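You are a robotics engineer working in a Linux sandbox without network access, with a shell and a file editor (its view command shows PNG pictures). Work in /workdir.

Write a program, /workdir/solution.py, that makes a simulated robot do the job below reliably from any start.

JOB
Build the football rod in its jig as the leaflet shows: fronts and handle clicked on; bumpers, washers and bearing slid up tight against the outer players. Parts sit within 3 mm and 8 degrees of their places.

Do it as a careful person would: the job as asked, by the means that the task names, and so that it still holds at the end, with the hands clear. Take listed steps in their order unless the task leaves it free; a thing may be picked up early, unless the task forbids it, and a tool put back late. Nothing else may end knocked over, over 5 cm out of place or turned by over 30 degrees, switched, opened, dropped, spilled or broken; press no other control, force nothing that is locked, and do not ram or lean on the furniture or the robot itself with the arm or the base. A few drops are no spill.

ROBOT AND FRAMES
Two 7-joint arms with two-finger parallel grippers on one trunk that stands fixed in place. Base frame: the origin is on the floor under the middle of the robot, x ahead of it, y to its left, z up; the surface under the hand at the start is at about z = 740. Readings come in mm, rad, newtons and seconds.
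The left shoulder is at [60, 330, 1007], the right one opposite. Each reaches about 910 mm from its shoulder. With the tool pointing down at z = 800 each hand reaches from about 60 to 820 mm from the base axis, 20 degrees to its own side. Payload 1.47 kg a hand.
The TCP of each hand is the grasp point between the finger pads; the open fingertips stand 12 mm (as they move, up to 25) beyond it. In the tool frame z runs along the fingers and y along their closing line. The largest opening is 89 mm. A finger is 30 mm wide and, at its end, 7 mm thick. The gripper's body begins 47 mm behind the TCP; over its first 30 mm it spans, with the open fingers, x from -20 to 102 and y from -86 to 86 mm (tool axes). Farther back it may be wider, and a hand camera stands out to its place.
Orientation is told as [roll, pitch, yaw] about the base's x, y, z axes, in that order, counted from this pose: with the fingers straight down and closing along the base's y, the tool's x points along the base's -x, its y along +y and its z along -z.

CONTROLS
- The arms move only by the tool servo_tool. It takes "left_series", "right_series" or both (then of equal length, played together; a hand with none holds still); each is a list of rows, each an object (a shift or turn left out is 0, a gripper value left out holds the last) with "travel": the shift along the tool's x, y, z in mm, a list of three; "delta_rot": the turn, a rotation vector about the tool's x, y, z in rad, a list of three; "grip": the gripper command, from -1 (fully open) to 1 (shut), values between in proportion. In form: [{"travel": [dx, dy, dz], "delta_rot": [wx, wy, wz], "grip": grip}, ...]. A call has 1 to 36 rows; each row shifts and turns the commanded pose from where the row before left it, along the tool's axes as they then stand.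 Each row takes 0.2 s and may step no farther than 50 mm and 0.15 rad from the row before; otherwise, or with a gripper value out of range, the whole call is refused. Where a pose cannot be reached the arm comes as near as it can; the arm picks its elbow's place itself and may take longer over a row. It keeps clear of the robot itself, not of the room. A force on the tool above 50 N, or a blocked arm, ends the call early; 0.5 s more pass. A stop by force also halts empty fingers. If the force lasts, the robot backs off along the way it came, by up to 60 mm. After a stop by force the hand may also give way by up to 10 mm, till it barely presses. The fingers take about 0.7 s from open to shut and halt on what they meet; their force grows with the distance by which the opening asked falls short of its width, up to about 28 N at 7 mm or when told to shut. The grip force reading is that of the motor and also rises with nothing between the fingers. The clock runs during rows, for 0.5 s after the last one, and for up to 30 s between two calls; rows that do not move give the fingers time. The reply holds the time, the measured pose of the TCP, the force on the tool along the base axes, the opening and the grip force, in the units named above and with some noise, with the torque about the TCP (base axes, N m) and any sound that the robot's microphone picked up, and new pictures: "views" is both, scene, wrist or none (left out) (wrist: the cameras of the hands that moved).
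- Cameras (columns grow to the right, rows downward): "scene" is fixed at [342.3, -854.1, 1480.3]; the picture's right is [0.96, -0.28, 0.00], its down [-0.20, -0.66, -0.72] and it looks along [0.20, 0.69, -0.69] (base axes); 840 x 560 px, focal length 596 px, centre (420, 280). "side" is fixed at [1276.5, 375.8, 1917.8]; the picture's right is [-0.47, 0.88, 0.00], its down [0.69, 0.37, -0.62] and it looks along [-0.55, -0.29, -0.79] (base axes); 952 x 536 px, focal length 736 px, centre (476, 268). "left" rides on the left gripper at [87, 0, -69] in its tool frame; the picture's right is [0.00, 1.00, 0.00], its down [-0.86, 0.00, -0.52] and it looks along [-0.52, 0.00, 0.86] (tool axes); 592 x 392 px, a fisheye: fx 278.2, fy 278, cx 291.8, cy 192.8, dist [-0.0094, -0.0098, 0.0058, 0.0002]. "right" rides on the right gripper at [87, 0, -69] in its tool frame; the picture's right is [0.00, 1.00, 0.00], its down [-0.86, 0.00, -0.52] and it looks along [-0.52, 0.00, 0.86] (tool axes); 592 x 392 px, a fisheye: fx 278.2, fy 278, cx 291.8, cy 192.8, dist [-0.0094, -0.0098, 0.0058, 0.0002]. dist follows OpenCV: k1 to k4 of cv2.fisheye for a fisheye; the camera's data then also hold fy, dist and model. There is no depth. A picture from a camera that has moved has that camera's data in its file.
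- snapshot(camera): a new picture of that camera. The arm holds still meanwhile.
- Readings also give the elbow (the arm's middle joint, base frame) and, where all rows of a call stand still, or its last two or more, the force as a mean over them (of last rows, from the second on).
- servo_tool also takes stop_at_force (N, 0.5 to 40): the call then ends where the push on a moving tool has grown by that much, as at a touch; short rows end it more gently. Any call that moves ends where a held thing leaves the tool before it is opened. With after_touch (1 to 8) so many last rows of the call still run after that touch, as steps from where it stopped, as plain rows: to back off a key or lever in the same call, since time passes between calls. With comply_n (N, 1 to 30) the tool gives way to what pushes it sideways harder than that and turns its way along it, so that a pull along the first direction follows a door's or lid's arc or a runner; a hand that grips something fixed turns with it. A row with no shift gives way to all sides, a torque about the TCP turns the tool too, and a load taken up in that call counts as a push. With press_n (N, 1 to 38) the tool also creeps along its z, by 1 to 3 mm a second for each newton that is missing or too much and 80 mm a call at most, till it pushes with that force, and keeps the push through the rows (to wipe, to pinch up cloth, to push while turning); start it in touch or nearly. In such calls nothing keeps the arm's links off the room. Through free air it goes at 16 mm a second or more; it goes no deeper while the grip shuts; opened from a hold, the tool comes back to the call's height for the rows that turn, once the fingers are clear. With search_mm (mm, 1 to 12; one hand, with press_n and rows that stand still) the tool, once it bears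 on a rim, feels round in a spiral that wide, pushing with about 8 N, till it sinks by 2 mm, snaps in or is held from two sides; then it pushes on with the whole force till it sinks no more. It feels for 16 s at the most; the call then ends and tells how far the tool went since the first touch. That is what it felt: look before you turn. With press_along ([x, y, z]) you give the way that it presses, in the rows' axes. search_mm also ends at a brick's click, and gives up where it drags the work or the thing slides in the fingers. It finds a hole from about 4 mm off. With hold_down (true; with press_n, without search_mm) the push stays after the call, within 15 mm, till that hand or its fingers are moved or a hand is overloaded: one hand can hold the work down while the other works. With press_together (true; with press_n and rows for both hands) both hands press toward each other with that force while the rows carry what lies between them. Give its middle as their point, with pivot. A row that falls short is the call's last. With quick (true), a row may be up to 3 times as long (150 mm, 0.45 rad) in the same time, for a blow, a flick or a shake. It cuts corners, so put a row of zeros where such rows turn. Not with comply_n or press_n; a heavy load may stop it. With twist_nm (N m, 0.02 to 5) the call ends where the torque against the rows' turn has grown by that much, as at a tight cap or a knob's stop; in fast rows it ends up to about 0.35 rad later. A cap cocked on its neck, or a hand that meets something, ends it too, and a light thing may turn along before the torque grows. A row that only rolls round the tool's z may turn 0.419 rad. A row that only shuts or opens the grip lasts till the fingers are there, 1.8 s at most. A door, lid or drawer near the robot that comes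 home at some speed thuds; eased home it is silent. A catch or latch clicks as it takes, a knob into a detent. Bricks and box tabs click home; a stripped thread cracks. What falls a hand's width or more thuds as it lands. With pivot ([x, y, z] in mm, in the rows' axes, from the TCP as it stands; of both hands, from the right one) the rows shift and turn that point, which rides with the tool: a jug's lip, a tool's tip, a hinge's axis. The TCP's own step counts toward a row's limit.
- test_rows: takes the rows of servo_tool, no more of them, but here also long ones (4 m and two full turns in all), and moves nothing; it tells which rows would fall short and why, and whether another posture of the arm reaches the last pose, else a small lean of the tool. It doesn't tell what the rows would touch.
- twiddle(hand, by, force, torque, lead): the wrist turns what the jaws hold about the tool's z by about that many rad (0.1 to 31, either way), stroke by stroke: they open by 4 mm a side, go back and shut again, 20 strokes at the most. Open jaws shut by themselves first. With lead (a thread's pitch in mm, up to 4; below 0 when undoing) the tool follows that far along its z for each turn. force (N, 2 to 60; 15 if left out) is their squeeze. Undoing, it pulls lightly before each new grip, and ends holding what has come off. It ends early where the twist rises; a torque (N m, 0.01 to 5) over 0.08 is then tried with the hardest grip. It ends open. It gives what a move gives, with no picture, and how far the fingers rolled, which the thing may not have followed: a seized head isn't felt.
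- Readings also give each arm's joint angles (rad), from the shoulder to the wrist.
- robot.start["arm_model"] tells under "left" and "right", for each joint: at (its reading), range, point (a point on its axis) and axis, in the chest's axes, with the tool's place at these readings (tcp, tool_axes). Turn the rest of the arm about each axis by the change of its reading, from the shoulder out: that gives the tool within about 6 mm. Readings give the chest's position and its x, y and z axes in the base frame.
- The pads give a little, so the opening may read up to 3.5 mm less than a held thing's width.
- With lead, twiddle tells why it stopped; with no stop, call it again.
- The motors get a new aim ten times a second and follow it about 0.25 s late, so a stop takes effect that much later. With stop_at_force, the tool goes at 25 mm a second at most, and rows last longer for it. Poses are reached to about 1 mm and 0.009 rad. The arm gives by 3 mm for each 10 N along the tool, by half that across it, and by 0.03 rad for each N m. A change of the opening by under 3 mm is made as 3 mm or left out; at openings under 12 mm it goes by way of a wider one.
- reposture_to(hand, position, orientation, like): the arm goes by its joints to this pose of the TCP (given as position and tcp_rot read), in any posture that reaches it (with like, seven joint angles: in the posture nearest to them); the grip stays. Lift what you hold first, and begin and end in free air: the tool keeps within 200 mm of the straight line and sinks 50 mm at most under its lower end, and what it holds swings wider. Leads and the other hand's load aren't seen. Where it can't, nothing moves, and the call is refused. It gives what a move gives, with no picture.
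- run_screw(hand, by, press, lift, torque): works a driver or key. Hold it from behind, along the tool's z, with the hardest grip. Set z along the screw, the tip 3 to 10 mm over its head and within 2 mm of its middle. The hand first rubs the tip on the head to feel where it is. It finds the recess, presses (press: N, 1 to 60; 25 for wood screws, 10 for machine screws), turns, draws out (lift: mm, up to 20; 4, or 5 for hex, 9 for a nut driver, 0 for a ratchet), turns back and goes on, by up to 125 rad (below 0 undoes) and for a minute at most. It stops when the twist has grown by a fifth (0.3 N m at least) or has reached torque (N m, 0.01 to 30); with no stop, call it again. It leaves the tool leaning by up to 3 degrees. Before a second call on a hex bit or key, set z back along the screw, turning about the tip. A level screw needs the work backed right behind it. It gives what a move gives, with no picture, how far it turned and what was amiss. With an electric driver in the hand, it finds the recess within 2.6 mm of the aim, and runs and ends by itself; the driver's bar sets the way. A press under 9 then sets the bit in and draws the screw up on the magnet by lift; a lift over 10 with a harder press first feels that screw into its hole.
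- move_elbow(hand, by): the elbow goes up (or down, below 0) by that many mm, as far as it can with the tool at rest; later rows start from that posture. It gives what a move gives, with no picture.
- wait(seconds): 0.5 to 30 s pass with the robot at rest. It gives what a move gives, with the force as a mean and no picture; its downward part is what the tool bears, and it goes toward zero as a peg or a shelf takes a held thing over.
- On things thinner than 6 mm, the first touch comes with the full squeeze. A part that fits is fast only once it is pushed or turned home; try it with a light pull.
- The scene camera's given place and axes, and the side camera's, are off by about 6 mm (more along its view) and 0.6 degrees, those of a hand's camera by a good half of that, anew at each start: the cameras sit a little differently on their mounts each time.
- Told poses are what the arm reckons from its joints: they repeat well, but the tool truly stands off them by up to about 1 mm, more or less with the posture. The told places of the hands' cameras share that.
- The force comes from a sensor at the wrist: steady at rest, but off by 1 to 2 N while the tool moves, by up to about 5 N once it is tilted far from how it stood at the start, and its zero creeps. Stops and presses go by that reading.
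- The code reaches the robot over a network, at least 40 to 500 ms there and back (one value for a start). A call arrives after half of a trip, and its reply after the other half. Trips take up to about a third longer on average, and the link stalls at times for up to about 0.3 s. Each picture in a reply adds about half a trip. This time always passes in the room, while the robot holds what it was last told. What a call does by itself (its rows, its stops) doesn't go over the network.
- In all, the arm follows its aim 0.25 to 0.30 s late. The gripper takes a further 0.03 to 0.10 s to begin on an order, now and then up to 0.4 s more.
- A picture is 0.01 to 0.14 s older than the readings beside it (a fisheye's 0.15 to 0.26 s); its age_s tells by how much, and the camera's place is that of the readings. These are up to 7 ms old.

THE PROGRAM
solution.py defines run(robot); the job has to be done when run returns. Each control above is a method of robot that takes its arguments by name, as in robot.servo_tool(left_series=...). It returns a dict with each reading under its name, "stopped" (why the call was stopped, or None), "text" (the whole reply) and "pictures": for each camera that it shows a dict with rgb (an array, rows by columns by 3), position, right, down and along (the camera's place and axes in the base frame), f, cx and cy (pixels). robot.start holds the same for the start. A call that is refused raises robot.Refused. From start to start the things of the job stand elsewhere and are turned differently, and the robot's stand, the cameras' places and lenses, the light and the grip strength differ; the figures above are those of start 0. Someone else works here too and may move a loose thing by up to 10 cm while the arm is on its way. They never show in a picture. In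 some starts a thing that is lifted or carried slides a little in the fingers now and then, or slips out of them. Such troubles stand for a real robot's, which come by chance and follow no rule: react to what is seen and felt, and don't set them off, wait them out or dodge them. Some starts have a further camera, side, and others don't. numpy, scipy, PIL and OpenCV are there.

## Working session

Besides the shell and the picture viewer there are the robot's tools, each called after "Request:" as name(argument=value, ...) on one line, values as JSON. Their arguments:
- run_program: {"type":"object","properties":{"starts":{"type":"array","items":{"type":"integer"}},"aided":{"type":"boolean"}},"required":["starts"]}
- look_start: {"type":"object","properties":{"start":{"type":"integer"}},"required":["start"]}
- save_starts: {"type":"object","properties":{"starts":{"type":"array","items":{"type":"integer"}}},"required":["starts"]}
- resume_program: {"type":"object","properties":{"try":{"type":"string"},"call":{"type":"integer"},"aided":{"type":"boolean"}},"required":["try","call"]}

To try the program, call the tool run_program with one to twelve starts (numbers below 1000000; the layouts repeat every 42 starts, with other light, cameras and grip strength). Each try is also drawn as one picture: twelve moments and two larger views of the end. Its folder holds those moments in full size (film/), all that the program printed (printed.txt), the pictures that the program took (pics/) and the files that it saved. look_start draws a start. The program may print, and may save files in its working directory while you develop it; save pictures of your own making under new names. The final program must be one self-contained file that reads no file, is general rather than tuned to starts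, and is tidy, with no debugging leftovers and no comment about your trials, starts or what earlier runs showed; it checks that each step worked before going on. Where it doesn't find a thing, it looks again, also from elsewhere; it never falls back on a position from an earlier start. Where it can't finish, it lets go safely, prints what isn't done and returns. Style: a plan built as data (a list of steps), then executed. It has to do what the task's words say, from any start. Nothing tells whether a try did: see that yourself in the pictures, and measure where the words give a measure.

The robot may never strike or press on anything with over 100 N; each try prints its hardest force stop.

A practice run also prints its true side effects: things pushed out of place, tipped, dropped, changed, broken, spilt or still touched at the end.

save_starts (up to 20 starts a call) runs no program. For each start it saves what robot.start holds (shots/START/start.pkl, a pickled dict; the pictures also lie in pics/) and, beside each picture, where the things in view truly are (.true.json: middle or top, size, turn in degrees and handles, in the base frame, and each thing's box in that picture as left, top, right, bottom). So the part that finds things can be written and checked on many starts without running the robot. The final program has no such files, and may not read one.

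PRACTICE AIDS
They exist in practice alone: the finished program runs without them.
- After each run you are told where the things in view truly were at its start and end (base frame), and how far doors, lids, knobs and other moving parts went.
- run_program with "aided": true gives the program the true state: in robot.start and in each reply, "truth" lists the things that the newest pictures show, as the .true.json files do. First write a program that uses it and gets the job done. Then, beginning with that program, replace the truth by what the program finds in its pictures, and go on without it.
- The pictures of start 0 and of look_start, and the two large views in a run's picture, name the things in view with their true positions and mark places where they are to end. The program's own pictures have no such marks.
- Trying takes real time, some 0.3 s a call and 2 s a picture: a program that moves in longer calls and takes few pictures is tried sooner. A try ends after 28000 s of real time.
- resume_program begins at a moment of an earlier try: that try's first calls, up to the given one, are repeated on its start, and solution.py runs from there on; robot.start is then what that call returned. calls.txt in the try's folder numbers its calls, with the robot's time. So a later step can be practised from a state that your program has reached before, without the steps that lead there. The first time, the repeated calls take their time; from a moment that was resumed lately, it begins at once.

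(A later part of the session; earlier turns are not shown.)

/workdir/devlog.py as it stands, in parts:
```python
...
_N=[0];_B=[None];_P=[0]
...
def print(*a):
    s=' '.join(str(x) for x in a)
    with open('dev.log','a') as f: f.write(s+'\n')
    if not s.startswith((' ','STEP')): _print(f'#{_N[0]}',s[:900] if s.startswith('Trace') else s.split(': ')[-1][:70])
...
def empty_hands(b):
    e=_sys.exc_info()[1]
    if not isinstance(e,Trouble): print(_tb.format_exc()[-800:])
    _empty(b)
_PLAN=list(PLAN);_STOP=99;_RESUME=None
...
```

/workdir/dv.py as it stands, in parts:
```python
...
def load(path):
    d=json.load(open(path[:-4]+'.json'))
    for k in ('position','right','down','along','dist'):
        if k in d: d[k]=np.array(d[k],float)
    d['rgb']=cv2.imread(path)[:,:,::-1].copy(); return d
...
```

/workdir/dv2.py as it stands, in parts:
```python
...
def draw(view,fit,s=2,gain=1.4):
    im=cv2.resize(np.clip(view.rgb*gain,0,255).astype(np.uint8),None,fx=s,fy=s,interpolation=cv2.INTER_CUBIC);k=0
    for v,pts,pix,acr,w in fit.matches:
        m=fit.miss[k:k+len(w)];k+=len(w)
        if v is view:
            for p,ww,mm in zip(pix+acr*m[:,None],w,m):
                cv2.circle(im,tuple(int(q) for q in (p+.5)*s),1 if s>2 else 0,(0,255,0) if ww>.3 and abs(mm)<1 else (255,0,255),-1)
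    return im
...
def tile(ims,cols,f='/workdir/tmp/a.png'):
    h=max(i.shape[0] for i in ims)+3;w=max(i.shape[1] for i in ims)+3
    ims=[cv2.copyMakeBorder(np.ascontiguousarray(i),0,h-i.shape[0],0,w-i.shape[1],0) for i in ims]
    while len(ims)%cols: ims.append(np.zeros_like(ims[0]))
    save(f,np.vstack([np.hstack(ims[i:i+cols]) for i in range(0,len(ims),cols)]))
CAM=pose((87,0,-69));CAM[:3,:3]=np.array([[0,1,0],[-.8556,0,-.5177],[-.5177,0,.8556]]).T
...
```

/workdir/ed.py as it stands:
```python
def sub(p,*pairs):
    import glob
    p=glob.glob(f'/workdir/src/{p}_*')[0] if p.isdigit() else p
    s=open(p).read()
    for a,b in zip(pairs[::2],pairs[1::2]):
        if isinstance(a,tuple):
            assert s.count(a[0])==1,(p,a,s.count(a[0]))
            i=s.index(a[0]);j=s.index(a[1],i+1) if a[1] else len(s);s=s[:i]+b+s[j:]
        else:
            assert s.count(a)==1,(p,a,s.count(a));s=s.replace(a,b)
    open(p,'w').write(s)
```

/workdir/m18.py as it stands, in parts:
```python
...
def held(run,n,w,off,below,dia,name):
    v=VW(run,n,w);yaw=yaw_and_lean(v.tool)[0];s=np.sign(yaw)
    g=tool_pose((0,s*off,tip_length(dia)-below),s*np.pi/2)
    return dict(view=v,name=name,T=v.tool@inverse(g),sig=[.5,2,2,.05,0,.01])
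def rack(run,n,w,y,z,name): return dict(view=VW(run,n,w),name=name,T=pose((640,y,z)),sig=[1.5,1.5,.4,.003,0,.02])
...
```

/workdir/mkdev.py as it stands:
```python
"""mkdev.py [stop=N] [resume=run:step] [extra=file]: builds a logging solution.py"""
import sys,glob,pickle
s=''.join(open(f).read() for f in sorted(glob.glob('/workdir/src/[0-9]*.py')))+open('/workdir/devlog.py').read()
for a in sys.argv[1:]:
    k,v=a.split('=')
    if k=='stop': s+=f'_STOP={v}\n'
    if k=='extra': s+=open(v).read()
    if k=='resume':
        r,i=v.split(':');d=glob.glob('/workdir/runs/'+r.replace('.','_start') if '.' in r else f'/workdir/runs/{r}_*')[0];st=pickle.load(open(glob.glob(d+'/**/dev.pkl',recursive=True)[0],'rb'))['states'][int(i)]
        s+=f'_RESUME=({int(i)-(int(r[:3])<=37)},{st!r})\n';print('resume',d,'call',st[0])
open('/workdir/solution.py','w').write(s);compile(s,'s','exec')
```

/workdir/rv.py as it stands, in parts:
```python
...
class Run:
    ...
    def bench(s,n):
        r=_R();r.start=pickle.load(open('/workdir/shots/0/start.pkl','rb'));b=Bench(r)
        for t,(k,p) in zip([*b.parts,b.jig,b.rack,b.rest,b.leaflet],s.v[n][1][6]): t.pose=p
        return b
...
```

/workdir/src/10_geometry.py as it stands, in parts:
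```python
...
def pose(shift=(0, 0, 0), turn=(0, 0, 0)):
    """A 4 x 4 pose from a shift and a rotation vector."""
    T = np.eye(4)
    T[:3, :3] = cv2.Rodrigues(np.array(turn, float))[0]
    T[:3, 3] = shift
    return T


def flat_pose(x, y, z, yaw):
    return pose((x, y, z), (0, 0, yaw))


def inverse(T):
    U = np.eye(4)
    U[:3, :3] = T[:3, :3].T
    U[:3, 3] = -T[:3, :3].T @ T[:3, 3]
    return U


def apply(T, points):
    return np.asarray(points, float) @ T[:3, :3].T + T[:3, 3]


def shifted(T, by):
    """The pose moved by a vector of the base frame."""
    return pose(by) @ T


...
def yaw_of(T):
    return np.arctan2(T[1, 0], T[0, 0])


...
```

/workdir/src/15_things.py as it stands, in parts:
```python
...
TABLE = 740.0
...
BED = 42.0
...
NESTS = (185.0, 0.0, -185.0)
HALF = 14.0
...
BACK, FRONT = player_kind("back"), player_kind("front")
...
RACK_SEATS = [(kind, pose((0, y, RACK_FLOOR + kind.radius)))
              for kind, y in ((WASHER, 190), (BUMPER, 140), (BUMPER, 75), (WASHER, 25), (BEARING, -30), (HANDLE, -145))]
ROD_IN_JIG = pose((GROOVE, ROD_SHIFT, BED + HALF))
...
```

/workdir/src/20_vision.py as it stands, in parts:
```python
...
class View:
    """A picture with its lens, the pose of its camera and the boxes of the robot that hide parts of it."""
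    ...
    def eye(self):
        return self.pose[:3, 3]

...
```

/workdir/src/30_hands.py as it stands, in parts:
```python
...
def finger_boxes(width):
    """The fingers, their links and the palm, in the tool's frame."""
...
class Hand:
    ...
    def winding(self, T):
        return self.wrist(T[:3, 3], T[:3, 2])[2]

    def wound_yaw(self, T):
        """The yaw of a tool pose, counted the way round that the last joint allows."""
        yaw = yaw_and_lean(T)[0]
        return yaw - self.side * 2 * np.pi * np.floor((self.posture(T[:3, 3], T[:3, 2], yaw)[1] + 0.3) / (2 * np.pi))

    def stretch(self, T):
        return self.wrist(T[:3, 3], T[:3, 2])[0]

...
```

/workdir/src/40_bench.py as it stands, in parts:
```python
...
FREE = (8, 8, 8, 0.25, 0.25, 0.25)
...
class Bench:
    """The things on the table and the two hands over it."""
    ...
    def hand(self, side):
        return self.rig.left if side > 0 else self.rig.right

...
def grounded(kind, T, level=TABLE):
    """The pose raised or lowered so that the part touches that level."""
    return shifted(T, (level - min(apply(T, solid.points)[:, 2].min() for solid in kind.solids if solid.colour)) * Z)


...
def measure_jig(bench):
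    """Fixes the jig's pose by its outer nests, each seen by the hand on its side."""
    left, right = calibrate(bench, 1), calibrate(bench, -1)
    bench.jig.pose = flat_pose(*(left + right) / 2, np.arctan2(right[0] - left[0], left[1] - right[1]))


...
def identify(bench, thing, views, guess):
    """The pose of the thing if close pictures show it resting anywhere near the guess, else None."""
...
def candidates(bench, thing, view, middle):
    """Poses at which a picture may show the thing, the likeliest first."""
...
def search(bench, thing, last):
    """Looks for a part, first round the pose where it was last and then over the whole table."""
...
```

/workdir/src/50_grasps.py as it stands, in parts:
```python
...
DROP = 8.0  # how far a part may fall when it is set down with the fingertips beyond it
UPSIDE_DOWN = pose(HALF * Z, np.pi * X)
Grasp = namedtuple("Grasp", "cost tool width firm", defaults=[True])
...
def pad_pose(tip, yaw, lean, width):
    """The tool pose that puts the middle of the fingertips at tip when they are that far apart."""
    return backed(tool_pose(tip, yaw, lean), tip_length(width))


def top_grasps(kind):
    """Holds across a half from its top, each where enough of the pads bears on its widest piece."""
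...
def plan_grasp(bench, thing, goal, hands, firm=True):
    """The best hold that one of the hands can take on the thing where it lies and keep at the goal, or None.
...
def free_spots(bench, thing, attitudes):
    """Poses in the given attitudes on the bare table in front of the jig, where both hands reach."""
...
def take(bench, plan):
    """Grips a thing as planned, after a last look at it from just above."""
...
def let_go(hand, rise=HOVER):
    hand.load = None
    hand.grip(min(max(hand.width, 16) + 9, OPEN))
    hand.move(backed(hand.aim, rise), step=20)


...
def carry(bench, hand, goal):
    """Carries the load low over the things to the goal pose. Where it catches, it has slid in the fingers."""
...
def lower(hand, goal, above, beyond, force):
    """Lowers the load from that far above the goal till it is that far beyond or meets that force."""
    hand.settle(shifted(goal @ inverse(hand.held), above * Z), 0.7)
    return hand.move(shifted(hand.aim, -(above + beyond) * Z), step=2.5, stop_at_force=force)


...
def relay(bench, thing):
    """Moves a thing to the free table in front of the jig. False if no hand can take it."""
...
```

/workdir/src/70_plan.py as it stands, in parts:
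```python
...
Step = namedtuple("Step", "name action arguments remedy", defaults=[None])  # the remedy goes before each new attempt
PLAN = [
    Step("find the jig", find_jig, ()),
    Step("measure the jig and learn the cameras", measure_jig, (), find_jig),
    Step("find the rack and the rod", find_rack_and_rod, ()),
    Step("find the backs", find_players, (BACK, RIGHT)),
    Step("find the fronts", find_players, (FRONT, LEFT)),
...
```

```bash
cd /workdir && python - <<'EOF'
from ed import sub
sub('40','''        ways = [(48, (0, 0, 0)), (48, np.pi * X)]
''','''        ways = [(48, roll * X) for roll in (0, np.pi, np.pi / 2, -np.pi / 2)]
''')
sub('50',
('@lru_cache(None)\ndef player_grasps','@lru_cache(None)\ndef ring_grasps'),
'''def side_grasps():
    """Holds on the faces of a half that lies on its side, at the upper flank of its chest."""
    for side, at, yaw, lean in product((1, -1), (12, 0, 22), (np.pi, 0), (0, -0.25, 0.25, -0.5, 0.5)):
        tool = pad_pose((at, -side * HALF / 2, 5 + 15 * abs(np.sin(lean))), yaw, lean * Y, HALF)
        yield Grasp(0.02 * abs(at - 12) + 2 * abs(lean), pose(turn=-side * np.pi / 2 * X) @ tool, HALF, firm=False)


@lru_cache(None)
def player_grasps(kind):
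    """Upside down, a half has the shape of the other kind."""
    other = FRONT if kind is BACK else BACK
    upside_down = [grasp._replace(tool=UPSIDE_DOWN @ grasp.tool) for grasp in top_grasps(other)]
    return [*top_grasps(kind), *upside_down, *side_grasps()]


''',
'    hand.held[1, 3] = 0\n','    hand.held[1, 3] = inverse(grasp.tool)[1, 3]  # the fingers bring it midway between them\n',
('def resting_attitudes','def relay'),
'''def resting_attitudes(thing):
    """How a part may be set down: level the right way up, else aslant so that it tips that way, else level as it is."""
    steepness = thing.pose[2, 1]
    if thing.kind not in (BACK, FRONT):
        return [pose(turn=-slope * X) for slope in ((0,) if abs(steepness) < 0.8 else (0, np.pi / 2, 1.15))]
    if abs(steepness) > 0.6:
        return [pose(turn=np.sign(steepness) * 0.8 * X)]
    on_end = [pose(turn=slope * Y) for slope in (-1.05, -1.2, 1.05)]
    return [np.eye(4)] if thing.pose[2, 2] > 0 else [*on_end, UPSIDE_DOWN]


''')
EOF
awk 'length>120' src/*.py
cat > m82.py <<'EOF'
"""offline: rebuilds the bench of 041.31 from its pictures, then tries the search on the fallen front"""
from dv2 import *
import time
D='/workdir/runs/041_start31/pics/'
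class _R: pass
r=_R();r.start=pickle.load(open('/workdir/shots/0/start.pkl','rb'));r.start['pictures']={k:load(D+f'000_{k}.png') for k in('left','right')}
b=Bench(r)
def V(n,w=88.8):
    f=glob.glob(D+f'{n:03d}_*.png')[0];h=b.rig.left if 'left' in f else b.rig.right
    v=View(load(f),h.balance,h.mount);v.tool=v.told@inverse(CAM);v.blockers=list(v.tool@finger_boxes(w));return v
q=[8,10,13,16,24,26,29,32]
look_at=lambda *a,**k:V(q.pop(0))
b.jig.pose=flat_pose(532,85,TABLE,0);measure_jig(b);print(b.jig.pose[:3,3],[h.mount[:3,3] for h in b.rig.hands])
b.rack.pose=flat_pose(642,16,TABLE,np.radians(-2))
for t,(_,s) in zip(b.fittings,RACK_SEATS): t.pose=b.rack.pose@s
b.rest.pose=b.leaflet.pose=flat_pose(741,46,TABLE,np.radians(-1))
b.rod.pose,b.rod.loose=b.jig.pose@ROD_IN_JIG,False
for t,y in zip(b.players[:3],NESTS): t.pose,t.loose=b.jig.pose@pose((0,y,BED)),False
b.players[3].pose,b.players[3].loose=b.jig.pose@pose((0,NESTS[2],BED+HALF)),False
b.players[4].pose=flat_pose(605,397,TABLE,np.radians(-162+90))
f=b.players[5]
if __name__=='__main__':
  print([t.pose[:3,3].round().tolist() for t in b.fittings])
  for n in (231,237,240):
    t0=time.time();print(n,[(T[:3,3].round().tolist(),T[2,:3].round(1).tolist()) for T in candidates(b,f,V(n,60),(440,130))[:3]],round(time.time()-t0))
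  vs=[V(233,60),V(235,60)]
  t0=time.time();T=identify(b,f,vs,flat_pose(435,135,790,0));print(T.round(2),apply(T,(0,0,7)),time.time()-t0)
  fit=b.fit(f,vs,T,FREE,(3,2));print(fit.agreement,fit.all_round);tile([draw(v,fit,1.5) for v in vs],2)
  f.pose=T
  print(plan_grasp(b,f,b.jig.pose@pose((0,0,BED+HALF)),b.rig.hands))
  for sp in free_spots(b,f,resting_attitudes(f)):
    p=plan_grasp(b,f,shifted(sp,DROP*Z),b.rig.hands,firm=False);print(sp[:3,3].round(),round(yaw_of(sp),1),p and (p.hand.name,round(p.cost,2),p.opening,[round(p.hand.winding(T@p.grasp.tool),1) for T in (p.stance,sp)],round(p.hand.stretch(sp@p.grasp.tool))))
  things=[*b.parts,b.jig,b.rack,b.rest,b.leaflet]
  pickle.dump(dict(states={10:(191,dict(things=[(t.pose.tolist(),t.loose) for t in things],hands=[(h.mount.tolist(),h.balance.tolist(),h.aim.tolist(),0.) for h in b.rig.hands]))}),open('/workdir/tmp/st31.pkl','wb'))
EOF
python m82.py
```

```text
Traceback (most recent call last):
  File "/workdir/m82.py", line 13, in <module>
    b.jig.pose=flat_pose(532,85,TABLE,0);measure_jig(b);print(b.jig.pose[:3,3],[h.mount[:3,3] for h in b.rig.hands])
                                         ~~~~~~~~~~~^^^
  File "/workdir/src/40_bench.py", line 280, in measure_jig
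    left, right = calibrate(bench, 1), calibrate(bench, -1)
                  ~~~~~~~~~^^^^^^^^^^
  File "/workdir/src/40_bench.py", line 265, in calibrate
    views = [look_at(bench, nest, 145, [side * yaw], [lean], [hand])
             ~~~~~~~^^^^^^^^^^^^^^^^^^^^^^^^^^^^^^^^^^^^^^^^^^^^^^^^
  File "/workdir/src/40_bench.py", line 202, in look_at
    travel(bench, hand, T, max(hand.width, 60))
    ~~~~~~^^^^^^^^^^^^^^^^^^^^^^^^^^^^^^^^^^^^^
  File "/workdir/src/40_bench.py", line 183, in travel
    park(bench, bench.hand(-hand.side))
    ~~~~^^^^^^^^^^^^^^^^^^^^^^^^^^^^^^^
  File "/workdir/src/40_bench.py", line 164, in park
    go(bench, hand, goal)
    ~~^^^^^^^^^^^^^^^^^^^
  File "/workdir/src/40_bench.py", line 174, in go
    hand.swing(hand.drawn_in(tool_pose((*backed(goal, WRIST)[:2, 3], HIGH), yaw)))
    ~~~~~~~~~~^^^^^^^^^^^^^^^^^^^^^^^^^^^^^^^^^^^^^^^^^^^^^^^^^^^^^^^^^^^^^^^^^^^^
  File "/workdir/src/30_hands.py", line 160, in swing
    with suppress(robot.Refused):
                  ^^^^^^^^^^^^^
AttributeError: '_R' object has no attribute 'Refused'
```

View /workdir/tmp/a.png

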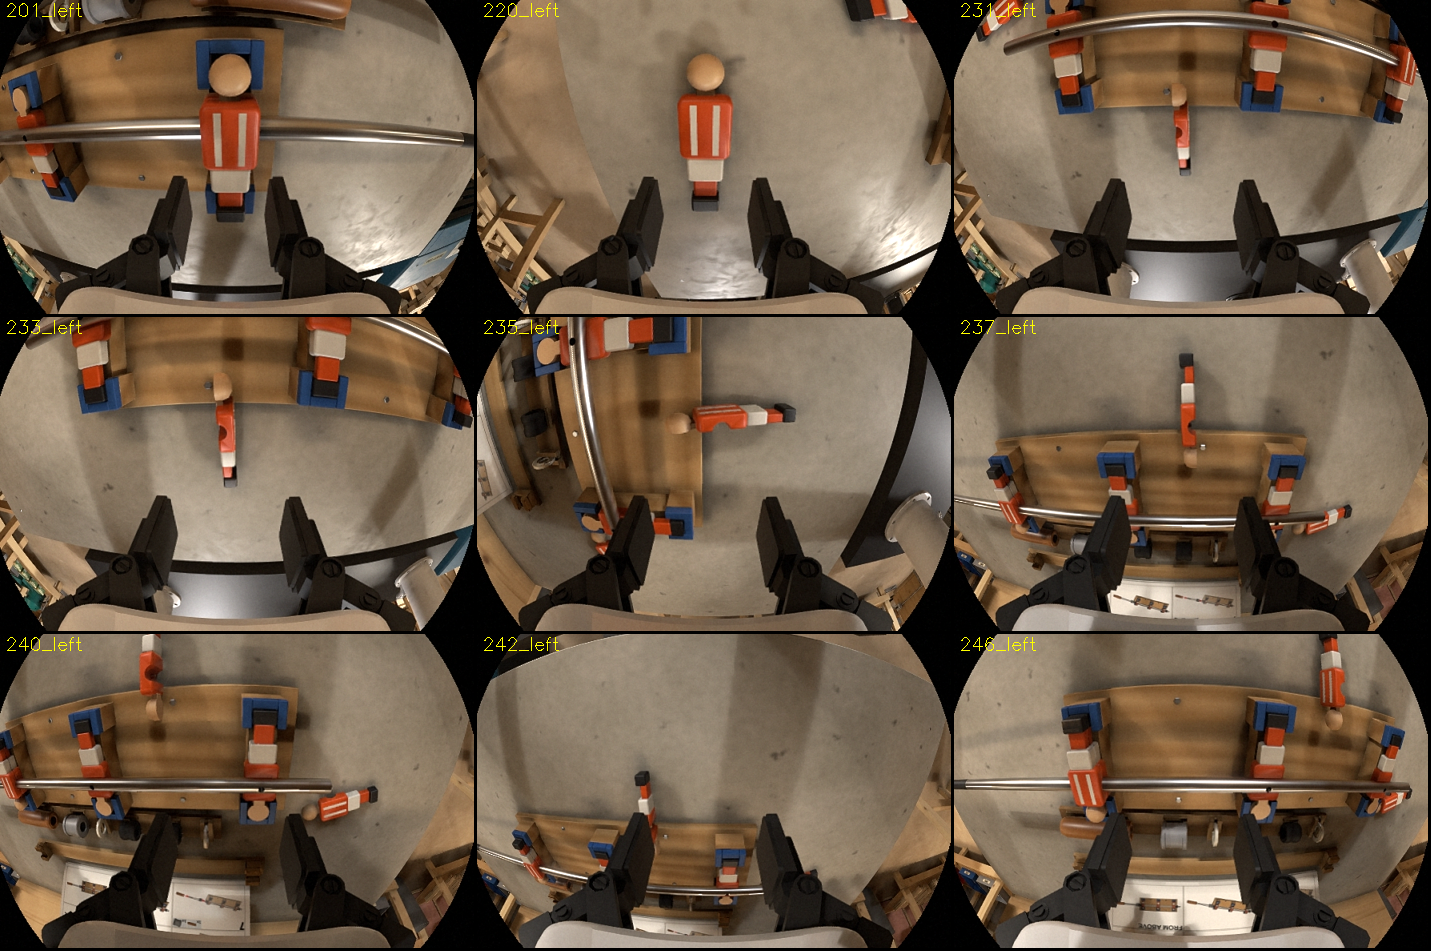

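```bash
cd /workdir && sed -i 's/^look_at=lambda/import dv2;dv2.look_at=lambda/; s/flat_pose(435,135,790,0)/flat_pose(435,170,790,0)/; s/(440,130)/(440,170)/' m82.py && rm -f tmp/a.png && python m82.py
```

```text
[531.30475673  85.67167689 740.4994177 ] [array([3.07459401, 2.8175883 , 1.54685325]), array([ 0.94267236, -0.89396001, -1.52195977])]
[[649.0, 206.0, 764.0], [647.0, 156.0, 763.0], [645.0, 91.0, 763.0], [643.0, 41.0, 764.0], [641.0, -14.0, 767.0], [637.0, -129.0, 764.0]]
231 [([421.0, 169.0, 756.0], [0.1, 1.0, -0.0]), ([422.0, 155.0, 756.0], [-0.0, -1.0, 0.0])] 2
237 [([425.0, 168.0, 758.0], [0.1, 1.0, 0.0]), ([425.0, 154.0, 757.0], [0.0, -1.0, 0.0]), ([607.0, 215.0, 757.0], [-0.0, 1.0, 0.0])] 5
240 [([450.0, 166.0, 757.0], [-0.0, -1.0, -0.0]), ([450.0, 153.0, 757.0], [-0.0, 1.0, 0.0])] 2
[[ 9.8000e-01 -1.9000e-01  5.0000e-02  4.2453e+02]
 [ 5.0000e-02 -1.0000e-02 -1.0000e+00  1.6821e+02]
 [ 1.9000e-01  9.8000e-01  0.0000e+00  7.6171e+02]
 [ 0.0000e+00  0.0000e+00  0.0000e+00  1.0000e+00]] [424.86877617 161.21856526 761.71496193] 19.078632593154907
0.7333333333333333 0.6222824742642715
None
[351.  43. 751.] 1.6 ('right', np.float64(0.6), 28.0, [np.float64(0.1), np.float64(1.1)], 329)
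[351.  43. 751.] -1.6 ('left', np.float64(0.15), 28.0, [np.float64(-0.2), np.float64(0.1)], 504)
[351.  43. 751.] 0.0 ('right', np.float64(0.26), 28.0, [np.float64(0.1), np.float64(0.1)], 578)
[351.  43. 751.] 3.1 ('left', np.float64(0.15), 28.0, [np.float64(-0.2), np.float64(-0.1)], 491)
[291.  43. 751.] 1.6 ('right', np.float64(0.53), 28.0, [np.float64(0.1), np.float64(1.0)], 316)
[291.  43. 751.] -1.6 ('left', np.float64(0.15), 28.0, [np.float64(-0.2), np.float64(0.2)], 453)
[291.  43. 751.] 0.0 ('right', np.float64(0.26), 28.0, [np.float64(0.1), np.float64(0.1)], 553)
[291.  43. 751.] 3.1 ('left', np.float64(0.15), 28.0, [np.float64(-0.2), np.float64(-0.1)], 465)
```

View /workdir/tmp/a.png

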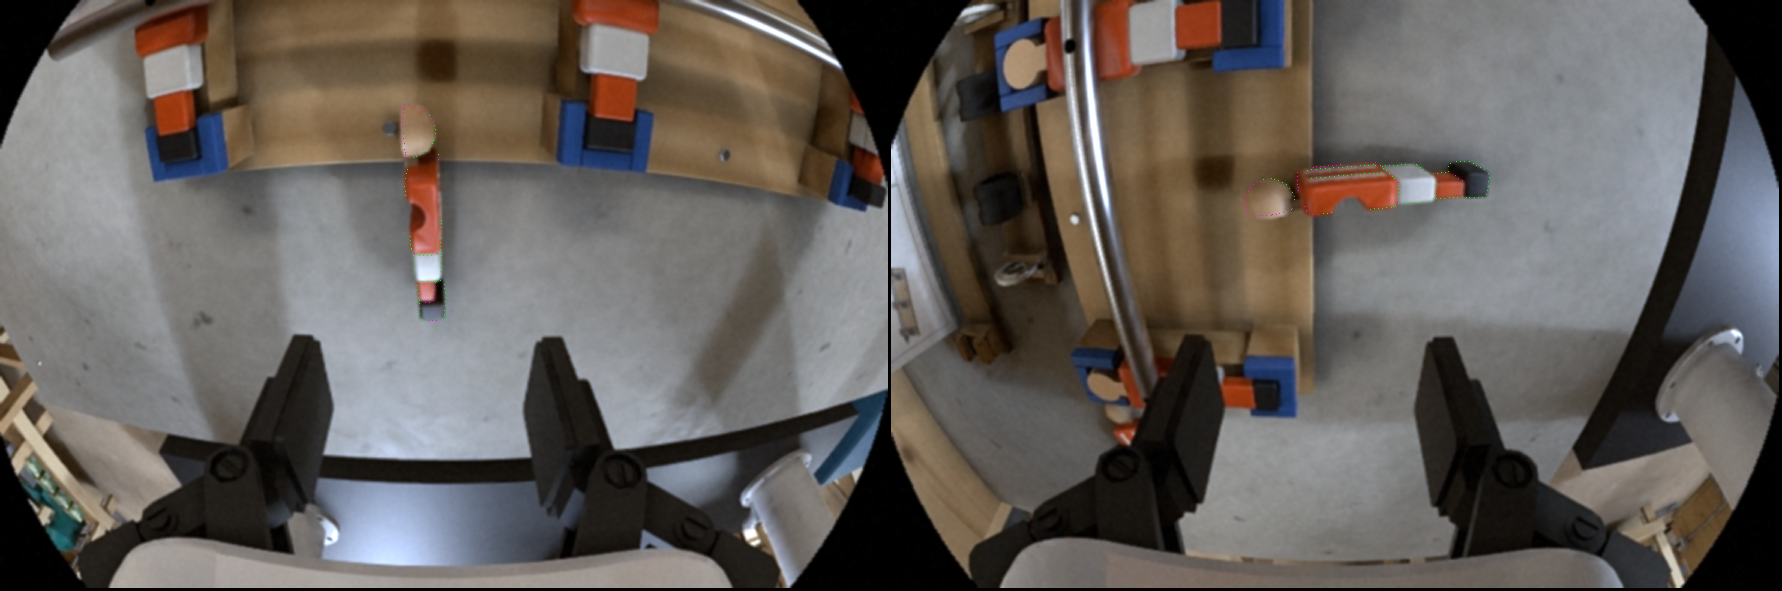

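```bash
cd /workdir && cp tmp/st31.pkl runs/041_start31/dev.pkl && cat > x_31.py <<'EOF'

_Bench3=Bench
def Bench(robot):
    b=_Bench3(robot);_N[0]=190;b.players[5].pose=None
    for h in b.rig.hands: h.aim=h.tool;h.yaw=h.wound_yaw(h.aim)
    return b
def practise(bench):
    f=bench.players[5];search(bench,f,flat_pose(435,170,790,0))
    for i in range(12):
        try:
            if f.pose is None: search(bench,f,flat_pose(400,60,750,0))
            if abs(f.pose[2,1])>.6 or f.pose[2,2]<0:
                r=relay(bench,f);print(f'RESULT {r} up {f.pose[2,:3].round(1)}')
            elif i<10:
                s=1 if i%4<2 else -1
                for yaw in np.arange(8)*.8+i:
                    spot=grounded(FRONT,flat_pose(340,-120+40*i,TABLE,yaw)@pose(turn=s*1.25*X))
                    p=plan_grasp(bench,f,shifted(spot,24*Z),bench.rig.hands,firm=False)
                    if p and abs(p.hand.winding(spot@p.grasp.tool))<.5: break
                take(bench,p);carry(bench,p.hand,shifted(spot,36*Z));lower(p.hand,spot,30,0,3);let_go(p.hand);search(bench,f,spot);print(f'SET up {f.pose[2,:3].round(1)}')
        except Trouble as t:
            print(f'practise: {t}');empty_hands(bench)
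_s=Step('practise',practise,());_i=10;PLAN.insert(_i,_s);_PLAN.insert(_i,_s)
EOF
python mkdev.py resume=041.31:10 extra=x_31.py stop=13
```

```text
resume /workdir/runs/041_start31 call 191
```

Request:
resume_program(try="041_start31", call=190)

```text
start 31: the program ran to its end; ended at 1382 s after 510 calls; force stops 0; side effects: none; picture: runs/042_start31/film.png
truly, at the start (base frame, mm): player back middle [360.0, -177.0, 747.0], turned -52.0 degrees; player back middle [648.0, -278.0, 747.0], turned -22.0 degrees; player back middle [464.0, -335.0, 747.0], turned 68.0 degrees; football rod middle [742.0, 46.0, 772.0], turned 179.0 degrees; rod washer middle [648.0, 206.0, 764.0], turned 178.0 degrees; rod bumper middle [647.0, 156.0, 763.0], turned 178.0 degrees; rod bumper middle [645.0, 91.0, 763.0], turned 178.0 degrees; rod washer middle [644.0, 41.0, 764.0], turned 178.0 degrees; rod bearing middle [642.0, -14.0, 767.0], turned 178.0 degrees; player front middle [399.0, 236.0, 747.0], turned 172.0 degrees; player front middle [605.0, 397.0, 747.0], turned -162.0 degrees; player front middle [490.0, 554.0, 747.0], turned -95.0 degrees; rod handle middle [639.0, -129.0, 764.0], turned 178.0 degrees; fittings rack middle [642.0, 16.0, 749.0], turned -92.0 degrees; rod rest middle [741.0, 46.0, 756.0], turned -91.0 degrees
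truly, at the end (base frame, mm): player back middle [532.0, 270.0, 789.0], turned -90.0 degrees; player back middle [532.0, -100.0, 789.0], turned -90.0 degrees; player back middle [532.0, 85.0, 789.0], turned -90.0 degrees; football rod middle [546.0, -25.0, 796.0], turned 180.0 degrees; rod washer middle [648.0, 206.0, 764.0], turned 178.0 degrees; rod bumper middle [647.0, 156.0, 763.0], turned 178.0 degrees; rod bumper middle [645.0, 91.0, 763.0], turned 178.0 degrees; rod washer middle [644.0, 41.0, 764.0], turned 178.0 degrees; rod bearing middle [642.0, -14.0, 767.0], turned 178.0 degrees; player front middle [532.0, -100.0, 803.0], turned -90.0 degrees; player front middle [605.0, 397.0, 747.0], turned -162.0 degrees; player front middle [357.0, 30.0, 747.0], turned 151.0 degrees; rod handle middle [639.0, -129.0, 764.0], turned 178.0 degrees; fittings rack middle [642.0, 16.0, 749.0], turned -92.0 degrees; rod rest middle [739.0, 46.0, 756.0], turned -89.0 degrees
#218 SET up [-0.  0.  1.]
#236 SET up [ 0. -0.  1.]
#253 the front slipped out of the fingers
#272 SET up [0. 0. 1.]
#338 a front is nowhere to be seen
#385 a front is nowhere to be seen
#432 a front is nowhere to be seen
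#479 a front is nowhere to be seen
#526 a front is nowhere to be seen
#573 a front is nowhere to be seen
#620 a front is nowhere to be seen
#667 a front is nowhere to be seen
#670 the right hand did not arrive (out of reach)
#673 the right hand did not arrive (out of reach)
#676 the right hand did not arrive (out of reach)
#679 the right hand did not arrive (out of reach)
#682 the right hand did not arrive (out of reach)
#685 the right hand did not arrive (out of reach)
#688 the right hand did not arrive (out of reach)
#691 the right hand did not arrive (out of reach)
#694 the right hand did not arrive (out of reach)
#697 the right hand did not arrive (out of reach)
#700 click the middle front on; click the left front on; slide the left bum
```

```bash
cd /workdir && cat lg.sh && W=190 ./lg.sh 042.31 "STEP" "zzz" q | grep -v "fit rack\|fit rest" | head -70
```

```text
#!/bin/bash
# lg.sh run[.start] fromRegex toRegex [q|j]: part of the log; q leaves the moves out, j shows joints
case $1 in *.*) d=/workdir/runs/${1/./_start};; *) d=$(ls -d /workdir/runs/${1}* | head -1);; esac
f=$(find $d -name dev.log)
if [ "$4" = q ]; then sed -n "/$2/,/$3/p" $f | grep -v -e "^    #[^'\"]*$" -e "^  look #" -e "in drift" -e "FORCE'\]$" | sed -e 's/ j=\[[^]]*\]//' | cut -c1-${W:-200}
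elif [ "$4" = j ]; then sed -n "/$2/,/$3/p" $f | grep -e "^    #" -e "^[^ ]" | sed -e 's/lean=\[ *-\?0\.0\?1\? *-\?0\.0\?1\? *\] //' -e 's/ w=.* j=/ j=/' | cut -c1-${W:-200}
else sed -n "/$2/,/$3/p" $f | sed -e 's/lean=\[ *-\?0\.0\?1\? *-\?0\.0\?1\? *\] //' -e 's/ j=\[[^]]*\]//' | cut -c1-${W:-200}; fi
STEP 10 practise after call 190 t=479 cpu=1
  candidates: [[388.0, 248.0, 740.0], [388.0, 247.0, 754.0], [412.0, 248.0, 740.0]] (2s)
  examine: front at [388.5 247.6 740. ] x[1.   0.04 0.  ] y[-0.04  1.    0.  ]  (20s)
  plan_grasp: right front [388. 248.] cost 1.97 tool [-26.   0.  27.] [ 0. -0.  0.] yaw 3.1 open 40.0
  plan_grasp: right front [388. 248.] cost 1.59 tool [-52.   0.  27.] [ 0. -0.  0.] yaw 3.1 open 36.0
  fit front in refit a=0.85/335 d=[-0.5  0.9  0.2] [ 0.   0.  -0.3] at [388.  248.5 740.2] 
  fit front in refit a=0.84/335 d=[0.2 0.9 0.1] [ 0.  -0.  -0.2] at [388.7 248.5 740.1] 
  lower: high 21.8
  candidates: [[327.0, -117.0, 743.0], [327.0, -117.0, 756.0]] (6s)
  examine: front at [ 326.  -117.4  740.2] x[ 0.59  0.8  -0.  ] y[-0.8   0.59  0.  ]  (11s)
SET up [-0.  0.  1.]
  plan_grasp: right front [ 326. -117.] cost 1.24 tool [-26.   0.  27.] [ 0. -0.  0.] yaw 3.1 open 40.0
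  fit front in refit a=0.80/339 d=[-0.2 -0.7  0.2] [-0.   0.  -0.3] at [ 325.9 -118.2  740.4] 
  fit front in refit a=0.81/339 d=[-0.2 -0.8  0.2] [-0.   0.  -0.3] at [ 325.8 -118.2  740.4] 
  lower: high 24.1
  candidates: [[356.0, -94.0, 741.0], [355.0, -95.0, 751.0], [358.0, -90.0, 757.0]] (4s)
  examine: front at [355.6 -94.4 740.2] x[-0.88 -0.47  0.  ] y[ 0.47 -0.88 -0.  ]  (22s)
SET up [ 0. -0.  1.]
  plan_grasp: left front [356. -94.] cost 1.42 tool [-26.   0.  27.] [ 0. -0.  0.] yaw 3.1 open 40.0
  plan_grasp: left front [356. -94.] cost 1.34 tool [-26.   0.  27.] [ 0. -0.  0.] yaw 3.1 open 40.0
  fit front in refit a=0.94/337 d=[ 0.2 -0.4 -0.1] [ 0.  -0.   0.1] at [355.7 -94.8 740.1] 
  fit front in refit a=0.95/337 d=[ 0.2 -0.4 -0.1] [ 0.  -0.   0.1] at [355.7 -94.8 740.1] 
    #247 691s l n=23  p=[355.3 -74.2 808.5] yaw=0.37 lean=[ 0.18 -0.06] w=0.0 g=22.1 F=[-0.2 0.1 -0.7] ['stopped in row 9 (left hand): the held thing left the tool']
  candidates: [[333.0, -81.0, 739.0], [334.0, -81.0, 753.0], [338.0, -93.0, 758.0]] (3s)
  examine: front at [333.2 -81.2 740.1] x[-0.98 -0.18  0.  ] y[ 0.18 -0.98 -0.  ]  (22s)
practise: the front slipped out of the fingers
  plan_grasp: left front [333. -81.] cost 1.33 tool [-26.   0.  27.] [ 0. -0.  0.] yaw 3.1 open 40.0
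  fit front in refit a=0.91/337 d=[-0.3  0.4 -0.1] [-0.   0.   0.1] at [332.9 -80.9 740. ] 
  fit front in refit a=0.91/337 d=[-0.3  0.4 -0.1] [-0.   0.   0.1] at [332.9 -80.9 740. ] 
  lower: high 21.9
  candidates: [[347.0, 9.0, 739.0], [347.0, 9.0, 752.0], [350.0, -1.0, 756.0]] (3s)
  examine: front at [346.7   8.7 739.9] x[-0.98  0.18  0.  ] y[-0.18 -0.98  0.  ]  (24s)
SET up [0. 0. 1.]
  plan_grasp: right front [347.   9.] cost 1.31 tool [-26.   0.  27.] [ 0. -0.  0.] yaw 3.1 open 40.0
  fit front in refit a=0.90/337 d=[ 0.1 -0.1  0.3] [-0.   0.   0.1] at [346.8   8.6 740.2] 
  fit front in refit a=0.90/336 d=[ 0.1 -0.1  0.2] [-0.   0.   0.1] at [346.8   8.6 740.2] 
  lower: high 23.3
    #291 841s r n=3  p=[326.6 85.9 791.6] yaw=0.86 lean=[-0.82 -0.94] w=34.8 g=0.1 F=[-0.6 0.4 0.0] ['right hand out of reach, approached as far as the arm can: row 2 (row 2: the arm would m
    #292 843s r n=36  p=[330.8 84.3 796.1] yaw=0.85 lean=[-0.81 -0.94] w=58.4 g=0.0 F=[2.7 -4.0 9.2] ['right hand out of reach, approached as far as the arm can: row 1 (row 1: the arm would 
    #294 846s r n=17  p=[330.8 84.3 796.1] yaw=0.85 lean=[-0.81 -0.94] w=58.4 g=0.0 F=[2.6 -3.9 9.4] ['right hand out of reach, approached as far as the arm can: row 1 (row 1: the arm would 
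    #296 848s r n=17  p=[330.8 84.3 796.1] yaw=0.85 lean=[-0.81 -0.94] w=58.4 g=0.1 F=[2.5 -3.9 9.2] ['right hand out of reach, approached as far as the arm can: row 1 (row 1: the arm would 
    #298 851s r n=5  p=[330.8 84.3 796.1] yaw=0.85 lean=[-0.81 -0.94] w=58.4 g=0.1 F=[2.5 -3.9 9.3] ['right hand out of reach, approached as far as the arm can: row 1 (row 1: the arm would m
    #299 852s r n=17  p=[330.8 84.3 796.1] yaw=0.85 lean=[-0.81 -0.94] w=58.4 g=0.0 F=[2.5 -3.9 9.3] ['right hand out of reach, approached as far as the arm can: row 1 (row 1: the arm would 
    #301 855s r n=17  p=[330.8 84.4 796.1] yaw=0.85 lean=[-0.81 -0.94] w=58.4 g=0.1 F=[2.6 -3.8 9.2] ['right hand out of reach, approached as far as the arm can: row 1 (row 1: the arm would 
    #303 858s r n=5  p=[330.8 84.4 796.1] yaw=0.85 lean=[-0.81 -0.94] w=58.4 g=0.1 F=[2.5 -3.8 9.1] ['right hand out of reach, approached as far as the arm can: row 1 (row 1: the arm would m
    #304 859s r n=17  p=[330.8 84.4 796.1] yaw=0.85 lean=[-0.81 -0.94] w=58.4 g=0.1 F=[2.4 -3.8 9.2] ['right hand out of reach, approached as far as the arm can: row 1 (row 1: the arm would 
    #306 861s r n=5  p=[330.8 84.4 796.1] yaw=0.85 lean=[-0.81 -0.94] w=58.4 g=0.1 F=[2.5 -3.9 9.2] ['right hand out of reach, approached as far as the arm can: row 1 (row 1: the arm would m
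    #307 863s r n=17  p=[330.8 84.4 796.1] yaw=0.85 lean=[-0.81 -0.94] w=58.4 g=0.0 F=[2.5 -3.9 9.2] ['right hand out of reach, approached as far as the arm can: row 1 (row 1: the arm would 
    #309 865s r n=5  p=[330.8 84.4 796.1] yaw=0.85 lean=[-0.81 -0.94] w=58.4 g=0.0 F=[2.6 -3.8 9.3] ['right hand out of reach, approached as far as the arm can: row 1 (row 1: the arm would m
    #310 867s r n=17  p=[330.8 84.4 796.1] yaw=0.85 lean=[-0.81 -0.94] w=58.4 g=0.2 F=[2.6 -3.9 9.4] ['right hand out of reach, approached as far as the arm can: row 1 (row 1: the arm would 
    #312 869s r n=5  p=[330.8 84.4 796.1] yaw=0.85 lean=[-0.81 -0.94] w=58.4 g=0.0 F=[2.5 -3.9 9.1] ['right hand out of reach, approached as far as the arm can: row 1 (row 1: the arm would m
    #313 870s r n=16  p=[330.8 84.4 796.1] yaw=0.85 lean=[-0.81 -0.94] w=58.4 g=0.0 F=[2.4 -4.0 9.2] ['right hand out of reach, approached as far as the arm can: row 1 (row 1: the arm would 
    #315 873s r n=5  p=[330.8 84.4 796.1] yaw=0.85 lean=[-0.81 -0.94] w=58.4 g=0.0 F=[2.5 -3.8 9.2] ['right hand out of reach, approached as far as the arm can: row 1 (row 1: the arm would m
    #316 874s r n=17  p=[330.8 84.4 796.1] yaw=0.85 lean=[-0.81 -0.94] w=58.4 g=0.1 F=[2.4 -3.9 9.2] ['right hand out of reach, approached as far as the arm can: row 1 (row 1: the arm would 
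    #318 877s r n=5  p=[330.8 84.4 796.1] yaw=0.85 lean=[-0.81 -0.94] w=58.4 g=0.1 F=[2.6 -3.8 9.3] ['right hand out of reach, approached as far as the arm can: row 1 (row 1: the arm would m
    #319 878s r n=27  p=[330.8 84.4 796.1] yaw=0.85 lean=[-0.81 -0.94] w=58.4 g=0.0 F=[2.4 -3.8 9.3] ['right hand out of reach, approached as far as the arm can: row 1 (row 1: the arm would 
    #321 881s r n=5  p=[330.8 84.4 796.1] yaw=0.85 lean=[-0.81 -0.94] w=58.4 g=0.1 F=[2.4 -3.8 9.3] ['right hand out of reach, approached as far as the arm can: row 1 (row 1: the arm would m
    #322 882s r n=17  p=[330.8 84.4 796.1] yaw=0.85 lean=[-0.81 -0.94] w=58.4 g=0.0 F=[2.5 -3.8 9.4] ['right hand out of reach, approached as far as the arm can: row 1 (row 1: the arm would 
    #324 885s r n=5  p=[330.8 84.4 796.1] yaw=0.85 lean=[-0.81 -0.94] w=58.4 g=0.0 F=[2.5 -3.8 9.4] ['right hand out of reach, approached as far as the arm can: row 1 (row 1: the arm would m
    #325 886s r n=27  p=[330.8 84.4 796.1] yaw=0.85 lean=[-0.81 -0.94] w=58.4 g=0.0 F=[2.5 -3.7 9.3] ['right hand out of reach, approached as far as the arm can: row 1 (row 1: the arm would 
    #327 889s r n=5  p=[330.8 84.4 796.1] yaw=0.85 lean=[-0.81 -0.94] w=58.4 g=0.0 F=[2.5 -4.0 9.3] ['right hand out of reach, approached as far as the arm can: row 1 (row 1: the arm would m
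    #328 890s r n=36  p=[330.8 84.4 796.1] yaw=0.85 lean=[-0.81 -0.94] w=58.4 g=0.1 F=[2.4 -3.8 9.3] ['right hand out of reach, approached as far as the arm can: row 1 (row 1: the arm would 
    #330 893s r n=5  p=[330.8 84.4 796.1] yaw=0.85 lean=[-0.81 -0.94] w=58.4 g=0.1 F=[2.5 -3.9 9.3] ['right hand out of reach, approached as far as the arm can: row 1 (row 1: the arm would m
    #331 894s r n=36  p=[330.8 84.4 796.1] yaw=0.85 lean=[-0.81 -0.94] w=58.4 g=0.2 F=[2.6 -3.9 9.4] ['right hand out of reach, approached as far as the arm can: row 1 (row 1: the arm would 
    #333 896s r n=5  p=[330.8 84.4 796.1] yaw=0.85 lean=[-0.81 -0.94] w=58.4 g=0.0 F=[2.4 -3.8 9.3] ['right hand out of reach, approached as far as the arm can: row 1 (row 1: the arm would m
    #334 898s r n=27  p=[330.8 84.4 796.1] yaw=0.85 lean=[-0.81 -0.94] w=58.4 g=0.0 F=[2.5 -3.9 9.4] ['right hand out of reach, approached as far as the arm can: row 1 (row 1: the arm would 
    #336 900s r n=5  p=[330.8 84.4 796.1] yaw=0.85 lean=[-0.81 -0.94] w=58.4 g=0.0 F=[2.5 -3.8 9.4] ['right hand out of reach, approached as far as the arm can: row 1 (row 1: the arm would m
    #337 902s r n=36  p=[330.8 84.4 796.1] yaw=0.85 lean=[-0.81 -0.94] w=58.4 g=0.1 F=[2.4 -3.8 9.2] ['right hand out of reach, approached as far as the arm can: row 1 (row 1: the arm would 
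practise: a front is nowhere to be seen
    #339 904s r n=36  p=[330.8 84.4 796.1] yaw=0.85 lean=[-0.81 -0.94] w=58.4 g=0.0 F=[2.4 -3.8 9.3] ['right hand out of reach, approached as far as the arm can: row 1 (row 1: the arm would 
```

```bash
cd /workdir && f=$(find runs/042_start31 -name dev.log); grep -n "#66[0-9] \|#67[0-6] " $f | cut -c1-330
```

```text
523:    #660 1326s r n=36  p=[330.5 84.8 796.1] yaw=0.85 lean=[-0.81 -0.94] w=58.4 g=0.0 F=[2.1 -3.4 8.5] j=[1.4 0.9 -0.0 1.6 -0.9 1.6 -2.1] ['right hand out of reach, approached as far as the arm can: row 1 (row 1: the arm would meet the other arm']
524:    #661 ease_arm right p=[330.  85. 796.] j=[1.4, 0.9, -0.0, 1.6, -0.9, 1.6, -2.1]
525:    #662 1329s r n=5  p=[330.5 84.8 796.1] yaw=0.85 lean=[-0.81 -0.94] w=58.4 g=0.1 F=[2.1 -3.4 8.5] j=[1.4 0.9 -0.0 1.6 -0.9 1.6 -2.1] ['right hand out of reach, approached as far as the arm can: row 1 (row 1: the arm would meet the other arm']
526:    #663 1330s r n=36  p=[330.5 84.8 796.1] yaw=0.85 lean=[-0.81 -0.94] w=58.4 g=0.0 F=[2.1 -3.4 8.4] j=[1.4 0.9 -0.0 1.6 -0.9 1.6 -2.1] ['right hand out of reach, approached as far as the arm can: row 1 (row 1: the arm would meet the other arm']
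527:    #664 ease_arm right p=[330.  85. 796.] j=[1.4, 0.9, -0.0, 1.6, -0.9, 1.6, -2.1]
528:    #665 1333s r n=5  p=[330.5 84.8 796.1] yaw=0.85 lean=[-0.81 -0.94] w=58.4 g=0.2 F=[2.1 -3.3 8.3] j=[1.4 0.9 -0.0 1.6 -0.9 1.6 -2.1] ['right hand out of reach, approached as far as the arm can: row 1 (row 1: the arm would meet the other arm']
529:    #666 1334s r n=36  p=[330.5 84.8 796.1] yaw=0.85 lean=[-0.81 -0.94] w=58.4 g=0.0 F=[2.0 -3.4 8.4] j=[1.4 0.9 -0.0 1.6 -0.9 1.6 -2.1] ['right hand out of reach, approached as far as the arm can: row 1 (row 1: the arm would meet the other arm']
530:    #667 ease_arm right p=[330.  85. 796.] j=[1.4, 0.9, -0.0, 1.6, -0.9, 1.6, -2.1]
534:    #668 1337s r n=5  p=[330.5 84.8 796.1] yaw=0.85 lean=[-0.81 -0.94] w=58.4 g=0.0 F=[2.0 -3.4 8.3] j=[1.4 0.9 -0.0 1.6 -0.9 1.6 -2.1] ['right hand out of reach, approached as far as the arm can: row 1 (row 1: the arm would meet the other arm']
535:    #669 1338s r n=27  p=[330.5 84.8 796.1] yaw=0.85 lean=[-0.81 -0.94] w=58.4 g=0.2 F=[2.0 -3.4 8.3] j=[1.4 0.9 -0.0 1.6 -0.9 1.6 -2.1] ['right hand out of reach, approached as far as the arm can: row 1 (row 1: the arm would meet the other arm']
536:    #670 ease_arm right p=[330.  85. 796.] j=[1.4, 0.9, -0.0, 1.6, -0.9, 1.6, -2.1]
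539:    #671 1341s r n=5  p=[330.5 84.8 796.1] yaw=0.85 lean=[-0.81 -0.94] w=58.4 g=0.0 F=[2.0 -3.5 8.4] j=[1.4 0.9 -0.0 1.6 -0.9 1.6 -2.1] ['right hand out of reach, approached as far as the arm can: row 1 (row 1: the arm would meet the other arm']
540:    #672 1342s r n=27  p=[330.5 84.8 796.1] yaw=0.85 lean=[-0.81 -0.94] w=58.4 g=0.1 F=[1.9 -3.5 8.4] j=[1.4 0.9 -0.0 1.6 -0.9 1.6 -2.1] ['right hand out of reach, approached as far as the arm can: row 1 (row 1: the arm would meet the other arm']
541:    #673 ease_arm right p=[330.  85. 796.] j=[1.4, 0.9, -0.0, 1.6, -0.9, 1.6, -2.1]
544:    #674 1345s r n=5  p=[330.5 84.8 796.1] yaw=0.85 lean=[-0.81 -0.94] w=58.4 g=0.1 F=[2.2 -3.4 8.5] j=[1.4 0.9 -0.0 1.6 -0.9 1.6 -2.1] ['right hand out of reach, approached as far as the arm can: row 1 (row 1: the arm would meet the other arm']
545:    #675 1347s r n=27  p=[330.5 84.8 796.1] yaw=0.85 lean=[-0.81 -0.94] w=58.4 g=0.0 F=[2.1 -3.3 8.4] j=[1.4 0.9 -0.0 1.6 -0.9 1.6 -2.1] ['right hand out of reach, approached as far as the arm can: row 1 (row 1: the arm would meet the other arm']
546:    #676 ease_arm right p=[330.  85. 796.] j=[1.4, 0.9, -0.0, 1.6, -0.9, 1.6, -2.1]
```

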